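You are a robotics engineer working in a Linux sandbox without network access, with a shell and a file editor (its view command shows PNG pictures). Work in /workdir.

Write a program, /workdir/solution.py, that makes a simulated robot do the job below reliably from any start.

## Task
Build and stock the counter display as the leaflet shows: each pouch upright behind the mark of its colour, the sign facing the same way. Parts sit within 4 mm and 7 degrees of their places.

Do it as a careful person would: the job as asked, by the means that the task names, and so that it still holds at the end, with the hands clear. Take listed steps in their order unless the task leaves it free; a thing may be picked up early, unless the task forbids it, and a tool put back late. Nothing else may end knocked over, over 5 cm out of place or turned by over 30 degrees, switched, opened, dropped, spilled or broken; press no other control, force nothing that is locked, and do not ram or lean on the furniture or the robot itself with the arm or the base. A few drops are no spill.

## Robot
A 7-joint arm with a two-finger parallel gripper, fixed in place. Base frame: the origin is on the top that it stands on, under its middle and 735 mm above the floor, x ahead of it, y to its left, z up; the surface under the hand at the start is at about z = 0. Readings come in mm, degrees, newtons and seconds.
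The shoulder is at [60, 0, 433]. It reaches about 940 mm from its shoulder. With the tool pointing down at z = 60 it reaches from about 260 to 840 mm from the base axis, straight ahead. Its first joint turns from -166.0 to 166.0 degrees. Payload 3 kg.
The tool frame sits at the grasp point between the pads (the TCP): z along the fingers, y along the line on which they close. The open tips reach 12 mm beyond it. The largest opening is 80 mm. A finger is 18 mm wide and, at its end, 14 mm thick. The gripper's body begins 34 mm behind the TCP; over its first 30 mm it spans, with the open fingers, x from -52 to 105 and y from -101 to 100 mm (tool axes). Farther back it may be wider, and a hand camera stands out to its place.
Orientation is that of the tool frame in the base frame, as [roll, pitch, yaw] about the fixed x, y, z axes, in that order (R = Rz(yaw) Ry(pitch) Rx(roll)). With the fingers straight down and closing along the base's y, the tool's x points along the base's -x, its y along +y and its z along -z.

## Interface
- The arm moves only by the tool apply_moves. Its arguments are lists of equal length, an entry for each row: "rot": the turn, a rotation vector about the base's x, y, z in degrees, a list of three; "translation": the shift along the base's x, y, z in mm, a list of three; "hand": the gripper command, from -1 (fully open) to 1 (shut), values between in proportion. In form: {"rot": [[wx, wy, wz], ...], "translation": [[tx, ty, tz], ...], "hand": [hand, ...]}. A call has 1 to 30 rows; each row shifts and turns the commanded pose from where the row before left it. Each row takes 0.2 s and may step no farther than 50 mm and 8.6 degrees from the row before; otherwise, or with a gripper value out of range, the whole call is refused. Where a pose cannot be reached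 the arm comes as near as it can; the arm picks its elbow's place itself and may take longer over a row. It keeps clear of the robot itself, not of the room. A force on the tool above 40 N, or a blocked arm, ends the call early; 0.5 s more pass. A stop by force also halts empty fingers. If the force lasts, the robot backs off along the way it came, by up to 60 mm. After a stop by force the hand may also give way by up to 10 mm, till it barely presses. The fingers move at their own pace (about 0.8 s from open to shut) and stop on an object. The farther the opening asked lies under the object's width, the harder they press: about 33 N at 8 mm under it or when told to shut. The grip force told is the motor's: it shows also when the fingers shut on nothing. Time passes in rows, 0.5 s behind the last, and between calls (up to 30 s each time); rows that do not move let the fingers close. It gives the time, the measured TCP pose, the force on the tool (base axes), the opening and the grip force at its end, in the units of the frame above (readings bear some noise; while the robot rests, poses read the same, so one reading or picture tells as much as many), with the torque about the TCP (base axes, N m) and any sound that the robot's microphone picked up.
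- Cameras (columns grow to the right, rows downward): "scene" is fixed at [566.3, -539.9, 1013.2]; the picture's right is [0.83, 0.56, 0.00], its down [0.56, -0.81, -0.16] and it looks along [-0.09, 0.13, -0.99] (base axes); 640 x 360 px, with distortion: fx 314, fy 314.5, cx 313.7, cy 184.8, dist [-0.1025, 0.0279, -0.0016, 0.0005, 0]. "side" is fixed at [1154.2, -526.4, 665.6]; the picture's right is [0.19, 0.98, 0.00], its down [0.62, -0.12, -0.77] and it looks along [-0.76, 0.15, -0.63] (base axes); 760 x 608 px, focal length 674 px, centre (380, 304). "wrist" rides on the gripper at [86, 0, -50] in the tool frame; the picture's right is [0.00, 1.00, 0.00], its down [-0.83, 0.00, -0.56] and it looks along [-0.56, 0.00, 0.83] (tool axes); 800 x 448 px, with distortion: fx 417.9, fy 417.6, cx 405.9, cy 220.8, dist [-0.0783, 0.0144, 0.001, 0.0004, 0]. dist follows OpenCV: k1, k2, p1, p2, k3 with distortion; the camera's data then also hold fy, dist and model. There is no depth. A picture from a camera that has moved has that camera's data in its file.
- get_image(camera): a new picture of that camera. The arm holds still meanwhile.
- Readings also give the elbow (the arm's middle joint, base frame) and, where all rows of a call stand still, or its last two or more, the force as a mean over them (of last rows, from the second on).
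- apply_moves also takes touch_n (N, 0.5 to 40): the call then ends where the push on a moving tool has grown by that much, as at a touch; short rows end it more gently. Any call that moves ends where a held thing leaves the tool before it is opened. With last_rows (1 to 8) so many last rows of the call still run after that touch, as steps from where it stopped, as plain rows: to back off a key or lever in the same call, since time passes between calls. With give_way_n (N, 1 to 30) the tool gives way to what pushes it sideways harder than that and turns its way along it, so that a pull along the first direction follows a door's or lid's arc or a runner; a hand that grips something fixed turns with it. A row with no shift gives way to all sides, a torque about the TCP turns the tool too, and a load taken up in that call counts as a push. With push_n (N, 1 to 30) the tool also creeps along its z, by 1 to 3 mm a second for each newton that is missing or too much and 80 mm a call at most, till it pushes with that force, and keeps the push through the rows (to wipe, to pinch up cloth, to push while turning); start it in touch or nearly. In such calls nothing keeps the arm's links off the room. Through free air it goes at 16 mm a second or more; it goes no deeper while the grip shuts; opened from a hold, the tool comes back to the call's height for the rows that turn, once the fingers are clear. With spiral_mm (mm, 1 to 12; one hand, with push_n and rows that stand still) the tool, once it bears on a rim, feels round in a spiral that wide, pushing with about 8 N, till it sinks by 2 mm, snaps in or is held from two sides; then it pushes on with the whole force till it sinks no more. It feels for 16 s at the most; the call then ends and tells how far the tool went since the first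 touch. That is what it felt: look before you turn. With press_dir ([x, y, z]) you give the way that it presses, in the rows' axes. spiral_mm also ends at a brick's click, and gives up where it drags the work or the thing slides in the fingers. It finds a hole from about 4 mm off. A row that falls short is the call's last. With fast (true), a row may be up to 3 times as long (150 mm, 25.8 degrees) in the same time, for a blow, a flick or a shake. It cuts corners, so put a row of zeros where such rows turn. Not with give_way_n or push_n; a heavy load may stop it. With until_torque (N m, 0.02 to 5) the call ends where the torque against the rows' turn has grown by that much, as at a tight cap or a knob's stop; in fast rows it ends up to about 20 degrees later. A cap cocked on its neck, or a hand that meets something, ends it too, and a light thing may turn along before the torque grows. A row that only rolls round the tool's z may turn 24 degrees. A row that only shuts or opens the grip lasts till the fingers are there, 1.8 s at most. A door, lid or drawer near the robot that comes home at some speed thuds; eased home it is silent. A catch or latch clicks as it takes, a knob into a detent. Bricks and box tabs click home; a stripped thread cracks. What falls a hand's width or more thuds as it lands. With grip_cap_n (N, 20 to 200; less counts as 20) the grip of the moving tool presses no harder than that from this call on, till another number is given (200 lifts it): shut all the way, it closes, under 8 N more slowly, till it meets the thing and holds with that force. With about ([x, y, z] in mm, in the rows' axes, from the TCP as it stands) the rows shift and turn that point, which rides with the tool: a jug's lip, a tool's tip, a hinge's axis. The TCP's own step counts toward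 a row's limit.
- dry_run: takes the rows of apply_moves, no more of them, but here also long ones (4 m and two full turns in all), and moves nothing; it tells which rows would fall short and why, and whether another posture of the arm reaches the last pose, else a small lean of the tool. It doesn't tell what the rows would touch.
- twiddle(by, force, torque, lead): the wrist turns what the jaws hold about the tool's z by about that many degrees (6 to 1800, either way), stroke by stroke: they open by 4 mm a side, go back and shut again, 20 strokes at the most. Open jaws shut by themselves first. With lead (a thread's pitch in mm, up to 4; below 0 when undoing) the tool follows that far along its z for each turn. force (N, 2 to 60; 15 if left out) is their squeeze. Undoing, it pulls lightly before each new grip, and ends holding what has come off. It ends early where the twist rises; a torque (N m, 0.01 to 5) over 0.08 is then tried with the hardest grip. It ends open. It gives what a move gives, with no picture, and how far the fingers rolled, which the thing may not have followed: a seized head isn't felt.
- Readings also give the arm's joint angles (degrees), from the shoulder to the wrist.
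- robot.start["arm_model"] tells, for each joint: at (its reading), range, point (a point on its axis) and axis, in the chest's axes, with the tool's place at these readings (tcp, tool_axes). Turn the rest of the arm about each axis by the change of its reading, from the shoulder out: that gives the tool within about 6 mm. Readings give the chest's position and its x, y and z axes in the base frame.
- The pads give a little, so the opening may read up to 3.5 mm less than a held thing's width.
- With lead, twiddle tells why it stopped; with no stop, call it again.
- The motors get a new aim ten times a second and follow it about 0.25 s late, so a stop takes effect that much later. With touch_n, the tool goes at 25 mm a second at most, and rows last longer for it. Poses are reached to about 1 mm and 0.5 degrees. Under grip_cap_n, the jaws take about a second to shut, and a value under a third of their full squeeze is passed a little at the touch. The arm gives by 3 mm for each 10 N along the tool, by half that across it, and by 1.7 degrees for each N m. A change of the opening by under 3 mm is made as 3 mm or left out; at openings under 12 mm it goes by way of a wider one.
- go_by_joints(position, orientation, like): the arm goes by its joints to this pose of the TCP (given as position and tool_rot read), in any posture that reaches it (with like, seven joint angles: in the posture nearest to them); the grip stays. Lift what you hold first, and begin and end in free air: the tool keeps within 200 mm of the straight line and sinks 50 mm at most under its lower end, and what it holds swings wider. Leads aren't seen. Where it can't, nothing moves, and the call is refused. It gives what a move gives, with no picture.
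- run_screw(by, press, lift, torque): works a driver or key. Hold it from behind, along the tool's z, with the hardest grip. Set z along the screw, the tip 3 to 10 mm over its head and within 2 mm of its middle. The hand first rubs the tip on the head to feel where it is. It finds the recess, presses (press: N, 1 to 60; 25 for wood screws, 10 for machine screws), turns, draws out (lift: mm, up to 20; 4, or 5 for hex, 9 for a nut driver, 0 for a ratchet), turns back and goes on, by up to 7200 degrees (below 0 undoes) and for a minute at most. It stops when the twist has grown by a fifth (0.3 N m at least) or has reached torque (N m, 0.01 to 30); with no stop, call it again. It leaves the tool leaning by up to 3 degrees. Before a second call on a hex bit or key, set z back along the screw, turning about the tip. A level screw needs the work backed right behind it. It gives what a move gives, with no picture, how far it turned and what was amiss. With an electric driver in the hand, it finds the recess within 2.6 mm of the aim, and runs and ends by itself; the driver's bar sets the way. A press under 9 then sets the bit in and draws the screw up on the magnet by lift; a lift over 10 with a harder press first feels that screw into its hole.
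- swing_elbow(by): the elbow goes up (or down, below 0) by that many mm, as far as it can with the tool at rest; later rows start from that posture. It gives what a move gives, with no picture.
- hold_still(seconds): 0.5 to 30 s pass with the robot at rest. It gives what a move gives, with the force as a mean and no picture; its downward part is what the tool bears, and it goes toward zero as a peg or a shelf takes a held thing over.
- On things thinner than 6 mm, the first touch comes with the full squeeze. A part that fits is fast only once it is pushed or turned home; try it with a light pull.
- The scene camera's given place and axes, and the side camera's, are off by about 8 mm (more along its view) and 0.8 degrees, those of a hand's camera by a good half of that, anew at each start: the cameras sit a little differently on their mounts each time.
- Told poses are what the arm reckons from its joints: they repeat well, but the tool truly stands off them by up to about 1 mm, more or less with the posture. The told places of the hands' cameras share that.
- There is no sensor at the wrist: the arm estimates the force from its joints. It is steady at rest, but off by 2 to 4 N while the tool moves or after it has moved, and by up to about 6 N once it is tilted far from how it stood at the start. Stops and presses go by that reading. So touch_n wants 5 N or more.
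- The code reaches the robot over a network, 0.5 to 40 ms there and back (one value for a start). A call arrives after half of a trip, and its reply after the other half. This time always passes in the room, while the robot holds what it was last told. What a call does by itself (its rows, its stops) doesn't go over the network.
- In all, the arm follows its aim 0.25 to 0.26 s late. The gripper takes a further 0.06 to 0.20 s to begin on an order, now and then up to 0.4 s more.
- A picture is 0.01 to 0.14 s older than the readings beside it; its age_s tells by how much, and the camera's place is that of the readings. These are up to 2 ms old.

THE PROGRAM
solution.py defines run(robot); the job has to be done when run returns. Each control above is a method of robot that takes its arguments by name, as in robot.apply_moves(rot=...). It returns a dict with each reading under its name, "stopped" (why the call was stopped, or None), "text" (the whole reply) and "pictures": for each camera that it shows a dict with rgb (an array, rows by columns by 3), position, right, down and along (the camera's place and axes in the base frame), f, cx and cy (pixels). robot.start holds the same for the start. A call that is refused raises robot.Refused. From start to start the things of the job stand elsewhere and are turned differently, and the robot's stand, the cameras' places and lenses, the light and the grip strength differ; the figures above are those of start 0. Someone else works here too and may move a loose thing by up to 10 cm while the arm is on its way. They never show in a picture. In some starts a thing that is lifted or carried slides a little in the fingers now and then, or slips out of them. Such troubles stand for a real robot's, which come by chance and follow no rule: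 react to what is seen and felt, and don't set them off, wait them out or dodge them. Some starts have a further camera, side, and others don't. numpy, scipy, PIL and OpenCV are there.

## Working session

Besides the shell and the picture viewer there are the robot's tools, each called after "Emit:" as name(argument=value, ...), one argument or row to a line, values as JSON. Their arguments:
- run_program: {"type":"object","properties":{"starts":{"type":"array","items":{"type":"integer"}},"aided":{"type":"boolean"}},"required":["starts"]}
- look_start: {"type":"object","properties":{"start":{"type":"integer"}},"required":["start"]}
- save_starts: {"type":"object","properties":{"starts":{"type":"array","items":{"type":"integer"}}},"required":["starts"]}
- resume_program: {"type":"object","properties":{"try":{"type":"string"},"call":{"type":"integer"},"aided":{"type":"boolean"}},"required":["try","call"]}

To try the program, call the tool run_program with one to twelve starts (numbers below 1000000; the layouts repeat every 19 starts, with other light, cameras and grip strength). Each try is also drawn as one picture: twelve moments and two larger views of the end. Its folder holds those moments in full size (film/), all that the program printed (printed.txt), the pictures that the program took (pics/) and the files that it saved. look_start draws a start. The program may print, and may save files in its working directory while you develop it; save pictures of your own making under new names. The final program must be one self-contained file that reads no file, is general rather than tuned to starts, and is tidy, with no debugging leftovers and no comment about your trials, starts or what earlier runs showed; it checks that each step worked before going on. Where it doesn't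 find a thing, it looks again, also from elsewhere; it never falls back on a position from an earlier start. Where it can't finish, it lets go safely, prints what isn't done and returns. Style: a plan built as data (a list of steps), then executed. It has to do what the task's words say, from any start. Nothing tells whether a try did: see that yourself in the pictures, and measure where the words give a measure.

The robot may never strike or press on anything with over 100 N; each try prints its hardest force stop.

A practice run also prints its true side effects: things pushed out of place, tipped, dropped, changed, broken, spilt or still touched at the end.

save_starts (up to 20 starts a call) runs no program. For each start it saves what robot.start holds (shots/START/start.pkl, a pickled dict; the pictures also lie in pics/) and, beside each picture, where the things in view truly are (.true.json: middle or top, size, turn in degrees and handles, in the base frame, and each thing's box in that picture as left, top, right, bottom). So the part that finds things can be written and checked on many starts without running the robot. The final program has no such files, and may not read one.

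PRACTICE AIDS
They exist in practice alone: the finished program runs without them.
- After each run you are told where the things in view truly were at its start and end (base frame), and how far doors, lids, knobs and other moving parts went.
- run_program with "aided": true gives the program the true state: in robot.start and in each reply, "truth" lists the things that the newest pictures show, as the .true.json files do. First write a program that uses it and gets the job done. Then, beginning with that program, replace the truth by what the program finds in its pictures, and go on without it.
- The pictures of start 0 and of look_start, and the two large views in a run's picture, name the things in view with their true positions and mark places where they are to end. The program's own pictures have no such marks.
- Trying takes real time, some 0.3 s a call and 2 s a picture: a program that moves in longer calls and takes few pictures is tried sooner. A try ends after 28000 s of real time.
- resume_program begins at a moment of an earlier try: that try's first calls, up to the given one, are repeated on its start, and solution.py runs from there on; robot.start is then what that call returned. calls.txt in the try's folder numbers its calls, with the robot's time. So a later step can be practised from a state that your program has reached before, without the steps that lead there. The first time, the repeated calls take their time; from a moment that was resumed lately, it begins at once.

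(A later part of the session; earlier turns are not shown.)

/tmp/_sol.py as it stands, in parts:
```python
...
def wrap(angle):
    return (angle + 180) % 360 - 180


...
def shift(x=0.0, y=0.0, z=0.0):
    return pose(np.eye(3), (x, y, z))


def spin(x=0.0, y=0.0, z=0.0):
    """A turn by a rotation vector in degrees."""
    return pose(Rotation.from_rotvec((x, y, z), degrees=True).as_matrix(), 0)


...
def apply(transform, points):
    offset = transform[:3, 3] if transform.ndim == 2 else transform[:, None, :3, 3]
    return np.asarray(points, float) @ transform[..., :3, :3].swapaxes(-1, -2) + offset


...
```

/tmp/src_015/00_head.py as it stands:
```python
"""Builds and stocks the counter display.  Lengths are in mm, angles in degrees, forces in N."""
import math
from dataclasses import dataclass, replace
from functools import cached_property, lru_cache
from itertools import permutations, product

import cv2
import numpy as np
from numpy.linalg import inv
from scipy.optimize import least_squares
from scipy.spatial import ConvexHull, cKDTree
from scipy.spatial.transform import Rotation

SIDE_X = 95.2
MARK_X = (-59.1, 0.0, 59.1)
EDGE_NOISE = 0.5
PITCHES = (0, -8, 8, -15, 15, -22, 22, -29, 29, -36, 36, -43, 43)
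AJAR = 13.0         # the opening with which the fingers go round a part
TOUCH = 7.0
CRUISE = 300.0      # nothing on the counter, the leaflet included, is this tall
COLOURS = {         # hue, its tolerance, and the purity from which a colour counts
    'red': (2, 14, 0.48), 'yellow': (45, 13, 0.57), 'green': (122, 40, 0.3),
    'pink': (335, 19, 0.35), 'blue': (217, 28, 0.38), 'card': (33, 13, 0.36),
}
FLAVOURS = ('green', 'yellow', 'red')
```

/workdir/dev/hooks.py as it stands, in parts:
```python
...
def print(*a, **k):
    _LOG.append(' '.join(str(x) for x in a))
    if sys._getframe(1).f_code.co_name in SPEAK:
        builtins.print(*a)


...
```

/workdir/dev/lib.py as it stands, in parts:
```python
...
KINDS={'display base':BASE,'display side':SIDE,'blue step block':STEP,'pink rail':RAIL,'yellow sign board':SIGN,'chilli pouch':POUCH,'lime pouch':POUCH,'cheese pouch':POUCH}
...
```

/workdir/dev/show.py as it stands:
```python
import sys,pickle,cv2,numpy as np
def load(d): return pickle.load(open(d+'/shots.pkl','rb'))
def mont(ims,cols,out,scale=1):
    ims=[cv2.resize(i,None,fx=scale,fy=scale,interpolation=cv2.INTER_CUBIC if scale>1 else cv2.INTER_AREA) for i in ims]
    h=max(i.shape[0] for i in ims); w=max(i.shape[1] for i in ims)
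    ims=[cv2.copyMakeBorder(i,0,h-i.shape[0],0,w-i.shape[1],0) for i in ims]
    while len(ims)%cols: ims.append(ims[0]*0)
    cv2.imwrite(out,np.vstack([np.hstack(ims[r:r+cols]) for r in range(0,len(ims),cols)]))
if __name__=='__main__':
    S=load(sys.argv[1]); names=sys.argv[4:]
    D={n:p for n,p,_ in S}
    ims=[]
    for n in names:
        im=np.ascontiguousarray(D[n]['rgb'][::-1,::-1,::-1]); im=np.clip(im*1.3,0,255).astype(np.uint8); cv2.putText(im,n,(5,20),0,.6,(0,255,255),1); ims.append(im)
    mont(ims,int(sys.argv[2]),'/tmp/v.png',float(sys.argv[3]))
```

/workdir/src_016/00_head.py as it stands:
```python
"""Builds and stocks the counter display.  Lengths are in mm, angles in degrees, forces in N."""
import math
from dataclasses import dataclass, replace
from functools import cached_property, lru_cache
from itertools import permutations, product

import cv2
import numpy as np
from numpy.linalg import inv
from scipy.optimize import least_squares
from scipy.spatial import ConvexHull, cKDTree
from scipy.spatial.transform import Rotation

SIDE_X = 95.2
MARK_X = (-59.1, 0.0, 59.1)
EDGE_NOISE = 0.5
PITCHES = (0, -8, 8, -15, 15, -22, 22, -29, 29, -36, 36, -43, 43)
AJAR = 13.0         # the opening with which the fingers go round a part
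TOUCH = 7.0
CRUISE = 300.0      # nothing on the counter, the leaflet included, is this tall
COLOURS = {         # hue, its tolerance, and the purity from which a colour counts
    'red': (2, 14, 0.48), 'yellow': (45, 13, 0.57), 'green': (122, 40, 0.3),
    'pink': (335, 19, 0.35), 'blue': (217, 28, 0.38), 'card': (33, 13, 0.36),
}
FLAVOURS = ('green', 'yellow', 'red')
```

View /tmp/v.png

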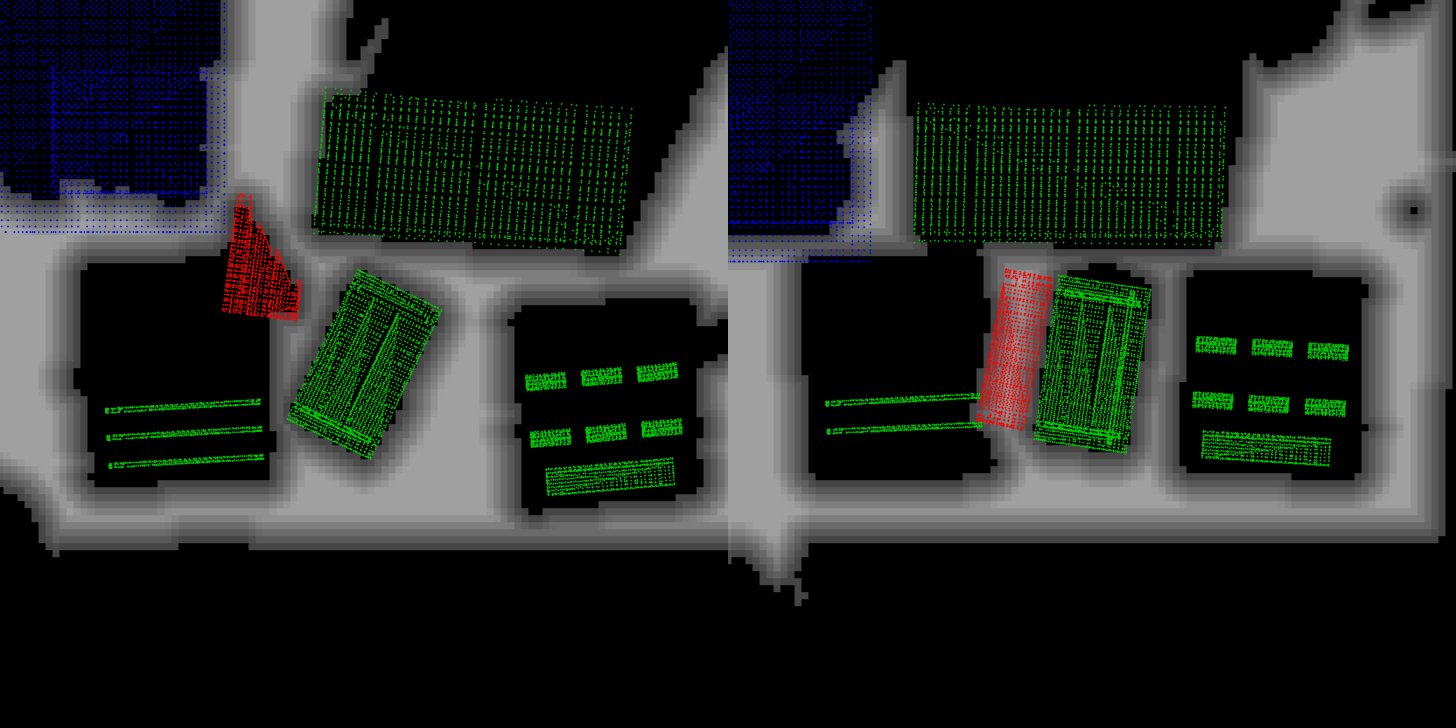

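```bash
cd /workdir; python3 - <<'E'
import sys; sys.path.insert(0,'/workdir/dev')
from lib import *
for s in range(19):
    try: L=[t for c in ('scene','wrist','side') if glob.glob(f'shots/{s}/pics/000_{c}.true.json') for t in json.load(open(f'shots/{s}/pics/000_{c}.true.json'))['things']]
    except Exception as e: continue
    D={(t['name'],tuple(t['centre'])):t for t in L}
    for t in D.values():
        if 'tray' in t['name']:
            P=shift(*t['centre'][:2])@spin(z=t['yaw'])
            rel=[(u['name'].split()[-1][:4],*apply(inv(P),u['centre'])[:2].round().astype(int).tolist(),int(wrap(u['yaw']-t['yaw']))) for u in D.values() if u is not t and u['name'] in KINDS and np.abs(apply(inv(P),u['centre'])[:2]).max()<135]
            if s<7 or s==11: print(s,t['name'][:7],t.get('size'),rel[:7])
E
grep -n -A6 "draw_clear" runs/021_start6/log.txt | grep -E "draw_clear|apply_moves|moved" | cut -c1-170; grep -n "missing.*\[(" runs/021_start6/log.txt | cut -c1-120 | uniq -f3 | head -20
```

```text
0 display [250.0, 310.0, 26.0] [('side', -49, 89, 0), ('side', 40, 87, 0), ('rail', -1, -125, 0), ('rail', 0, -85, 0), ('rail', 0, -45, 0), ('boar', 1, -5, 0)]
1 display [250.0, 310.0, 26.0] [('side', -50, 88, 0), ('side', 40, 88, 0), ('rail', 0, -125, 0), ('rail', 0, -85, 0), ('rail', -1, -45, 0), ('boar', 0, -5, 0)]
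3 pouch t [250.0, 280.0, 26.0] [('bloc', -1, -108, 0), ('pouc', -81, -45, 0), ('pouc', 0, -45, 0), ('pouc', 79, -45, 0), ('pouc', -80, 35, 0), ('pouc', 0, 35, 0), ('pouc', 80, 35, 0)]
4 pouch t [250.0, 280.0, 26.0] [('bloc', 0, -108, 0), ('pouc', -81, -45, 0), ('pouc', -1, -45, 0), ('pouc', 79, -45, 0), ('pouc', -81, 35, 0), ('pouc', -1, 35, 0), ('pouc', 79, 35, 0)]
5 pouch t [250.0, 280.0, 26.0] [('bloc', 13, -91, -178), ('pouc', -80, -45, 0), ('pouc', 0, -46, 0), ('pouc', 81, -44, 0), ('pouc', -80, 35, 0), ('pouc', 0, 35, 0), ('pouc', 80, 35, 0)]
6 pouch t [250.0, 280.0, 26.0] [('bloc', 1, -109, 0), ('pouc', -79, -45, 0), ('pouc', 1, -46, 0), ('pouc', 80, -45, 0), ('pouc', -80, 35, 0), ('pouc', 0, 35, 0), ('pouc', 80, 35, 0)]
11 pouch t [250.0, 280.0, 26.0] [('bloc', -1, -108, 0), ('pouc', -81, -46, 0), ('pouc', -1, -45, 0), ('pouc', 79, -45, 0), ('pouc', -80, 34, 0), ('pouc', 0, 35, 0), ('pouc', 80, 35, 0)]
98:[176] t=328.0 draw_clear
99-  [180] apply_moves t=360.5 p=[253.9, -255.1, 18.2] F=[0.7, -0.4, -0.3] o=0.0 j=[-53, 41, 1, 156, 3, -18, -115] stop=stopped in row 15: the force on the tool changed b
100-  [182] apply_moves t=362.3 p=[249.1, -258.3, 17.9] F=[-0.1, 0.7, -1.6] o=0.0 j=[-54, 41, 1, 156, 2, -18, -115] stop=stopped in row 3: the force on the tool passed it
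102-EVENT     moved v41 call 187 display side [273.0, -238.0, 3.0] yaw -60.0 tilt 90 from [274.0, -237.0, 3.0] yaw -77.0
144:[249] t=522.5 draw_clear
145-  [253] apply_moves t=558.1 p=[255.4, -253.2, 18.2] F=[0.9, 1.2, -1.0] o=0.0 j=[-53, 41, 1, 156, 2, -18, -114] stop=stopped in row 15: the force on the tool passed it
146-  [255] apply_moves t=561.1 p=[230.1, -273.2, 17.9] F=[0.1, 2.0, 3.0] o=0.0 j=[-58, 41, 0, 156, -2, -18, -117] stop=stopped in row 8: the force on the tool changed by
148-EVENT     moved v60 call 260 display side [260.0, -250.0, 3.0] yaw -60.0 tilt 90 from [273.0, -238.0, 3.0] yaw -60.0
182:[299] t=669.8 draw_clear
183-  [303] apply_moves t=703.0 p=[245.3, -275.0, 18.0] F=[0.4, 1.3, 1.4] o=0.0 j=[-56, 41, 0, 155, 0, -16, -36] stop=stopped in row 16: the force on the tool changed by 
184-  [305] apply_moves t=706.1 p=[228.3, -303.2, 18.0] F=[1.1, 0.7, 2.3] o=0.0 j=[-60, 41, -1, 153, -4, -14, -38] stop=stopped in row 8: the force on the tool changed by
219:[349] t=811.4 draw_clear
220-  [353] apply_moves t=845.1 p=[259.1, -252.1, 18.1] F=[0.1, 1.1, -1.8] o=0.0 j=[-53, 41, 2, 156, 3, -18, -135] stop=stopped in row 16: the force on the tool changed b
222-EVENT     moved v84 call 360 display side [253.0, -254.0, 3.0] yaw -61.0 tilt 90 from [260.0, -250.0, 3.0] yaw -60.0
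223-EVENT     moved v84 call 360 pink rail [55.0, -398.0, 24.0] yaw 11.0 tilt 0 from [58.0, -397.0, 24.0] yaw 11.0
224-EVENT     moved v84 call 360 yellow sign board [47.0, -359.0, 40.0] yaw 11.0 tilt 0 from [51.0, -357.0, 40.0] yaw 11.0
92:    missing {} cpu 9.3 [('side', [274.0, -238.0, 3.0], 90)]
96:    missing {} cpu 46.0 [('side', [274.0, -238.0, 3.0], 90)]
138:    missing {} cpu 9.6 [('side', [275.0, -236.0, 3.0], 91)]
142:    missing {} cpu 66.4 [('side', [275.0, -236.0, 3.0], 91)]
176:    missing {} cpu 9.8 [('side', [260.0, -249.0, 2.0], 90)]
180:    missing {} cpu 48.9 [('side', [260.0, -249.0, 2.0], 90)]
213:    missing {} cpu 8.9 [('side', [259.0, -252.0, 3.0], 90)]
217:    missing {} cpu 46.4 [('side', [259.0, -252.0, 3.0], 90)]
253:    missing {} cpu 8.8 [('side', [253.0, -254.0, 3.0], 90)]
257:    missing {} cpu 44.7 [('side', [253.0, -254.0, 3.0], 90)]
574:    missing {} cpu 9.7 [('rail', [184.0, -353.0, 10.0], 112)]
578:    missing {} cpu 44.4 [('rail', [184.0, -353.0, 10.0], 112)]
727:    missing {} cpu 8.3 [('rail', [190.0, -356.0, 20.0], 179)]
731:    missing {} cpu 40.1 [('rail', [190.0, -356.0, 20.0], 179)]
804:    missing {} cpu 9.0 [('sign', [245.0, -390.0, 22.0], 81)]
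808:    missing {} cpu 40.5 [('sign', [245.0, -390.0, 22.0], 81)]
```

```bash
cd /workdir; ls; wc -l src/*.py; cat dev/build.sh; cat src/00_head.py src/10_geometry.py
```

```text
__pycache__
dev
pics
runs
shots
solution.py
src
src_016
start0
tab.py
    31 src/00_head.py
   209 src/10_geometry.py
   274 src/20_vision.py
   137 src/25_kinds.py
   190 src/30_arm.py
   328 src/40_planner.py
   127 src/50_finding.py
   110 src/55_astray.py
   586 src/60_job.py
  1992 total
#!/bin/bash
# usage: build.sh [final | extra dev files...]
cd /workdir
if [ "$1" = final ]; then cat src/*.py > solution.py; else
{ cat src/*.py; cat dev/conf.py dev/hooks.py; for f in "$@"; do cat dev/$f.py; done; } > solution.py; fi
python3 -m py_compile solution.py && wc -l solution.py
"""Builds and stocks the counter display.  Lengths are in mm, angles in degrees, forces in N."""
import math
from collections import Counter, defaultdict
from dataclasses import dataclass, replace
from functools import cached_property, lru_cache
from itertools import islice, permutations, product

import cv2
import numpy as np
from numpy.linalg import inv
from scipy.optimize import least_squares
from scipy.spatial import ConvexHull, cKDTree
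from scipy.spatial.transform import Rotation

SIDE_X = 95.2
MARK_X = (-59.1, 0.0, 59.1)
EDGE_NOISE = 0.5
PITCHES = (0, -8, 8, -15, 15, -22, 22, -29, 29, -36, 36, -43, 43)
LEANS = (0, 5, -5, 10, -10)
TOUCH = 7.0
FLAT = 14.0         # the cost of laying a part down, after which it has to be stood up yet
CARRY = 205.0       # a part that is carried so high clears all but the leaflet and the sign
CRUISE = 300.0      # nothing on the counter, the leaflet included, is this tall
COLOURS = {         # hue, its tolerance, and the purity from which a colour counts
    'red': (2, 14, 0.48), 'yellow': (45, 13, 0.57), 'green': (122, 40, 0.3),
    'pink': (335, 19, 0.35), 'blue': (217, 28, 0.38),
}
TINTS = {           # log(red / green) and log(green / blue) over those of the counter, and their tolerances
    'counter': (0, 0, 0.06, 0.085), 'paper': (-0.12, -0.15, 0.08, 0.09), 'card': (0.07, 0.25, 0.11, 0.17),
}
FLAVOURS = ('green', 'yellow', 'red')


# ---------------------------------------------------------------- geometry

def unit(vector):
    return np.asarray(vector, float) / np.linalg.norm(vector)


def wrap(angle):
    return (angle + 180) % 360 - 180


def pose(turn, place):
    result = np.eye(4)
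    result[:3, :3], result[:3, 3] = turn, place
    return result


def shift(x=0.0, y=0.0, z=0.0):
    return pose(np.eye(3), (x, y, z))


def spin(x=0.0, y=0.0, z=0.0):
    """A turn by a rotation vector in degrees."""
    return pose(Rotation.from_rotvec((x, y, z), degrees=True).as_matrix(), 0)


def nudge(change):
    """The pose for a shift and a rotation vector, or the poses for rows of them."""
    change = np.asarray(change, float)
    result = np.tile(np.eye(4), change.shape[:-1] + (1, 1))
    result[..., :3, :3] = Rotation.from_rotvec(change[..., 3:], degrees=True).as_matrix()
    result[..., :3, 3] = change[..., :3]
    return result


def nudges(axis, amounts):
    """Poses for shifts along an axis (0 to 2) or turns about it (3 to 5)."""
    return nudge(np.outer(amounts, np.eye(6)[axis]))


def difference(origin, other):
    """The shift and the turn that lead from one pose to another, in the first one's axes."""
    step = inv(origin) @ other
    return np.r_[step[:3, 3], Rotation.from_matrix(step[:3, :3]).as_rotvec(degrees=True)]


def apply(transform, points):
    offset = transform[:3, 3] if transform.ndim == 2 else transform[:, None, :3, 3]
    return np.asarray(points, float) @ transform[..., :3, :3].swapaxes(-1, -2) + offset


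def yaw_of(transform):
    return np.degrees(np.arctan2(transform[1, 0], transform[0, 0]))


def levelled(place, height):
    return shift(*place[:2, 3], height) @ spin(z=yaw_of(place))


def hand_turn(heading, pitch=0.0):
    """Fingers down and the hand camera looking toward heading; pitch swings the fingertips that way."""
    return spin(z=heading) @ spin(y=180 - pitch)


def tilt_of(place):
    return np.degrees(np.arccos(np.clip(place[..., 2, 2], -1, 1)))


def box(*axes):
    return np.array(list(product(*axes)), float)


def outline(corners):
    return [(corner, corners[(i + 1) % len(corners)]) for i, corner in enumerate(corners)]


class Shape:
    """Convex solids (for hiding and clearance) and the edges that show in pictures.

    The edges of a labelled shape run counterclockwise round patches of vivid colour.
    """

    def __init__(self, solids, edges=(), labelled=False, spacing=5):
        self.labelled = labelled
        hulls = [ConvexHull(corners) for corners in solids]
        faces = [np.unique(hull.equations.round(6), axis=0) for hull in hulls]
        self.faces = np.array([np.resize(face, (max(map(len, faces)), 4)) for face in faces])
        self.corners = np.vstack(solids)
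        self.hull = self.corners[ConvexHull(self.corners).vertices]
        self.middle = (self.corners.min(0) + self.corners.max(0)) / 2
        self.half = self.corners.max(0) - self.middle
        self.radius = np.linalg.norm(self.corners - self.middle, axis=1).max()
        skin = []
        for hull in hulls:
            for a, b, c in hull.points[hull.simplices]:
                count = int(max(np.linalg.norm(b - a), np.linalg.norm(c - a)) / 0.6 / spacing) + 1
                u, v = np.array([(i, j) for i in range(count + 1) for j in range(count + 1 - i)]).T / count
                skin.append(a + np.outer(u, b - a) + np.outer(v, c - a))
        skin = np.vstack([self.corners] + skin)
        self.skin = skin[np.unique((skin / spacing).round(), axis=0, return_index=True)[1]]
        samples = []
        for number, (a, b) in enumerate(np.array(edges, float)):
            length = np.linalg.norm(b - a)
            count = max(2, int(length / 3.5))
            for share in (np.arange(count) + 1) / (count + 1):
                samples.append((*(a + share * (b - a)), *(b - a) / length, number))
        samples = np.array(samples).reshape(-1, 7)
        self.points, self.tangents, self.edge_numbers = samples[:, :3], samples[:, 3:6], samples[:, 6]

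    def distance(self, points):
        """A lower bound of each point's distance from the shape, below 0 inside."""
        return (points @ self.faces[..., :3].transpose(0, 2, 1) + self.faces[:, None, :, 3]).max(2).min(0)

    def entry(self, eye, points, grown=0.0):
        """At what share of its length each line from the eye to a point enters the shape; inf if it doesn't."""
        near = (self.faces[..., :3] @ eye + self.faces[..., 3] - grown)[:, None]
        far = points @ self.faces[..., :3].transpose(0, 2, 1) + self.faces[:, None, :, 3] - grown
        with np.errstate(divide='ignore', invalid='ignore'):
            crossing = near / (near - far)
        enters = np.where(near > 0, np.where(far > 0, 2, crossing), 0).max(2)
        leaves = np.where((far > 0) & (near <= 0), crossing, 1).min(2)
        return np.where(enters < leaves, enters, np.inf).min(0)


def extrusion(profile, thickness, axis):
    """An upright profile, drawn out along x (axis 0) or y (axis 1)."""
    def corner(u, z, side):
        return (side * thickness / 2, u, z) if axis == 0 else (u, side * thickness / 2, z)

    sides = outline(profile)
    cuts = sorted({u for u, _ in profile})
    solids = []
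    for left, right in zip(cuts, cuts[1:]):
        spans = [sorted(side) for side in sides if min(side)[0] <= left and max(side)[0] >= right]
        solids.append([corner(u, np.interp(u, *zip(*span)), side)
                       for span in spans for u in (left, right) for side in (-1, 1)])
    edges = [(corner(*a, side), corner(*b, side)) for a, b in sides for side in (-1, 1) if math.dist(a, b) > 3]
    edges += [(corner(*a, -1), corner(*a, 1)) for a in profile]
    return Shape(solids, edges)


def side_shape():
    def notch(y, top):
        return [(y - 5.5, top), (y - 3.45, top - 2), (y - 3.45, top - 18),
                (y + 3.45, top - 18), (y + 3.45, top - 2), (y + 5.5, top)]

    notches = notch(-40, 56) + notch(-8, 96) + notch(24, 131.2) + notch(40, 168)
    return extrusion([(-53, 0), (-53, 52.5), (-50, 56)] + notches + [(50, 168), (53, 165), (53, 0)], 6, 0)


def board_shape(height):
    """A rail or the sign: a board with two notches in its lower edge."""
    half = [(89.3, 0), (91.3, 2), (91.3, 18), (99.5, 18), (99.5, 2), (101.5, 0),
            (110, 0), (110, height - 3), (107, height)]
    return extrusion(half + [(-x, z) for x, z in half[::-1]], 6, 1)


def step_shape():
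    return extrusion([(-18.8, 0), (-18.8, 48), (13.2, 48), (13.2, 61.8), (18.8, 61.8), (18.8, 0)], 180.6, 0)


def pouch_shape():
    """The film is clear, so only the two labels give edges."""
    body = box((-27.5, 27.5), (-10.5, 10.5), (0, 56))
    roof = np.vstack([box((-27.5, 27.5), (-10.5, 10.5), (56,)), box((-27.5, 27.5), (-0.4, 0.4), (80,))])
    fin = box((-27.5, 27.5), (-0.4, 0.4), (80, 92))
    end = [(22.3, 1, 81.3), (22.3, 4.9, 71.4), (22.3, 9.9, 61.5)]
    label = [(-22.3, 1, 81.3)] + end + [(-x, y, z) for x, y, z in end[:0:-1]]
    return Shape([body, roof, fin], outline(label) + outline(apply(spin(z=180), label)), labelled=True)


def base_shape():
    inner, outer, end, front, back, top = SIDE_X - 3.4, SIDE_X + 3.4, 53.5, -11.9, 27.9, 24
    solids = [box((-inner, inner), (-66, front), (0, top)), box((-inner, inner), (back, 66), (0, top)),
              box((-inner, inner), (front - 1, back + 1), (0, 16))]
    edges = outline([(-118, -66, top), (118, -66, top), (118, 66, top), (-118, 66, top)])
    edges += [((-inner, y, z), (inner, y, z)) for y in (front, back) for z in (16, top)]
    for s in (-1, 1):
        solids += [box((s * outer, s * 118), (-66, 66), (0, top))]
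        solids += [box((s * (inner - 1), s * (outer + 1)), (y * end, y * 66), (0, top)) for y in (-1, 1)]
        slot = [(inner, front), (inner, -end), (outer, -end), (outer, end), (inner, end), (inner, back)]
        edges += outline([(s * x, y, top) for x, y in slot])[:-1]
    for x in MARK_X:
        edges += outline([(x - 26, -63.6, 24.6), (x + 26, -63.6, 24.6), (x + 26, -46.6, 24.6), (x - 26, -46.6, 24.6)])
    return Shape(solids, edges)


def leaflet_shape(margin):
    sheet = np.array([(-210 - margin, 0, 0), (210 + margin, 0, 0), (210 + margin, 186, 265), (-210 - margin, 186, 265)])
    return Shape([np.vstack([sheet - (0, margin, 0), sheet + (0, 2 + margin, 0)])], outline(sheet), spacing=12)


@lru_cache(maxsize=None)
def finger_shape(opening):
    solids = []
    for s in (-1, 1):
        y = s * opening / 2
        solids += [box((-9, 9), (y, y + s * 14), (-8, 12)),
                   np.vstack([box((-9, 9), (y, y + s * 15), (-6,)), box((-11, 11), (y, y + s * 27), (-24, -34))])]
    return Shape(solids)


def palm_shape():
    """The hand without its fingers: body, counter block, wrist, camera and the camera's stalk."""
    camera = apply(shift(86, 0, -50) @ spin(y=-34), box((-17, 17), (-17, 17), (-32, 0)))
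    stalk = np.vstack([box((22,), (-7, 7), (-103, -87)), box((92,), (-7, 7), (-81, -65))])
    return Shape([box((-24, 24), (-101, 100), (-110, -34)), box((-52, -22), (-20, 20), (-95, -34)),
                  box((-50, 50), (-101, 50), (-260, -100)), camera, stalk])
```

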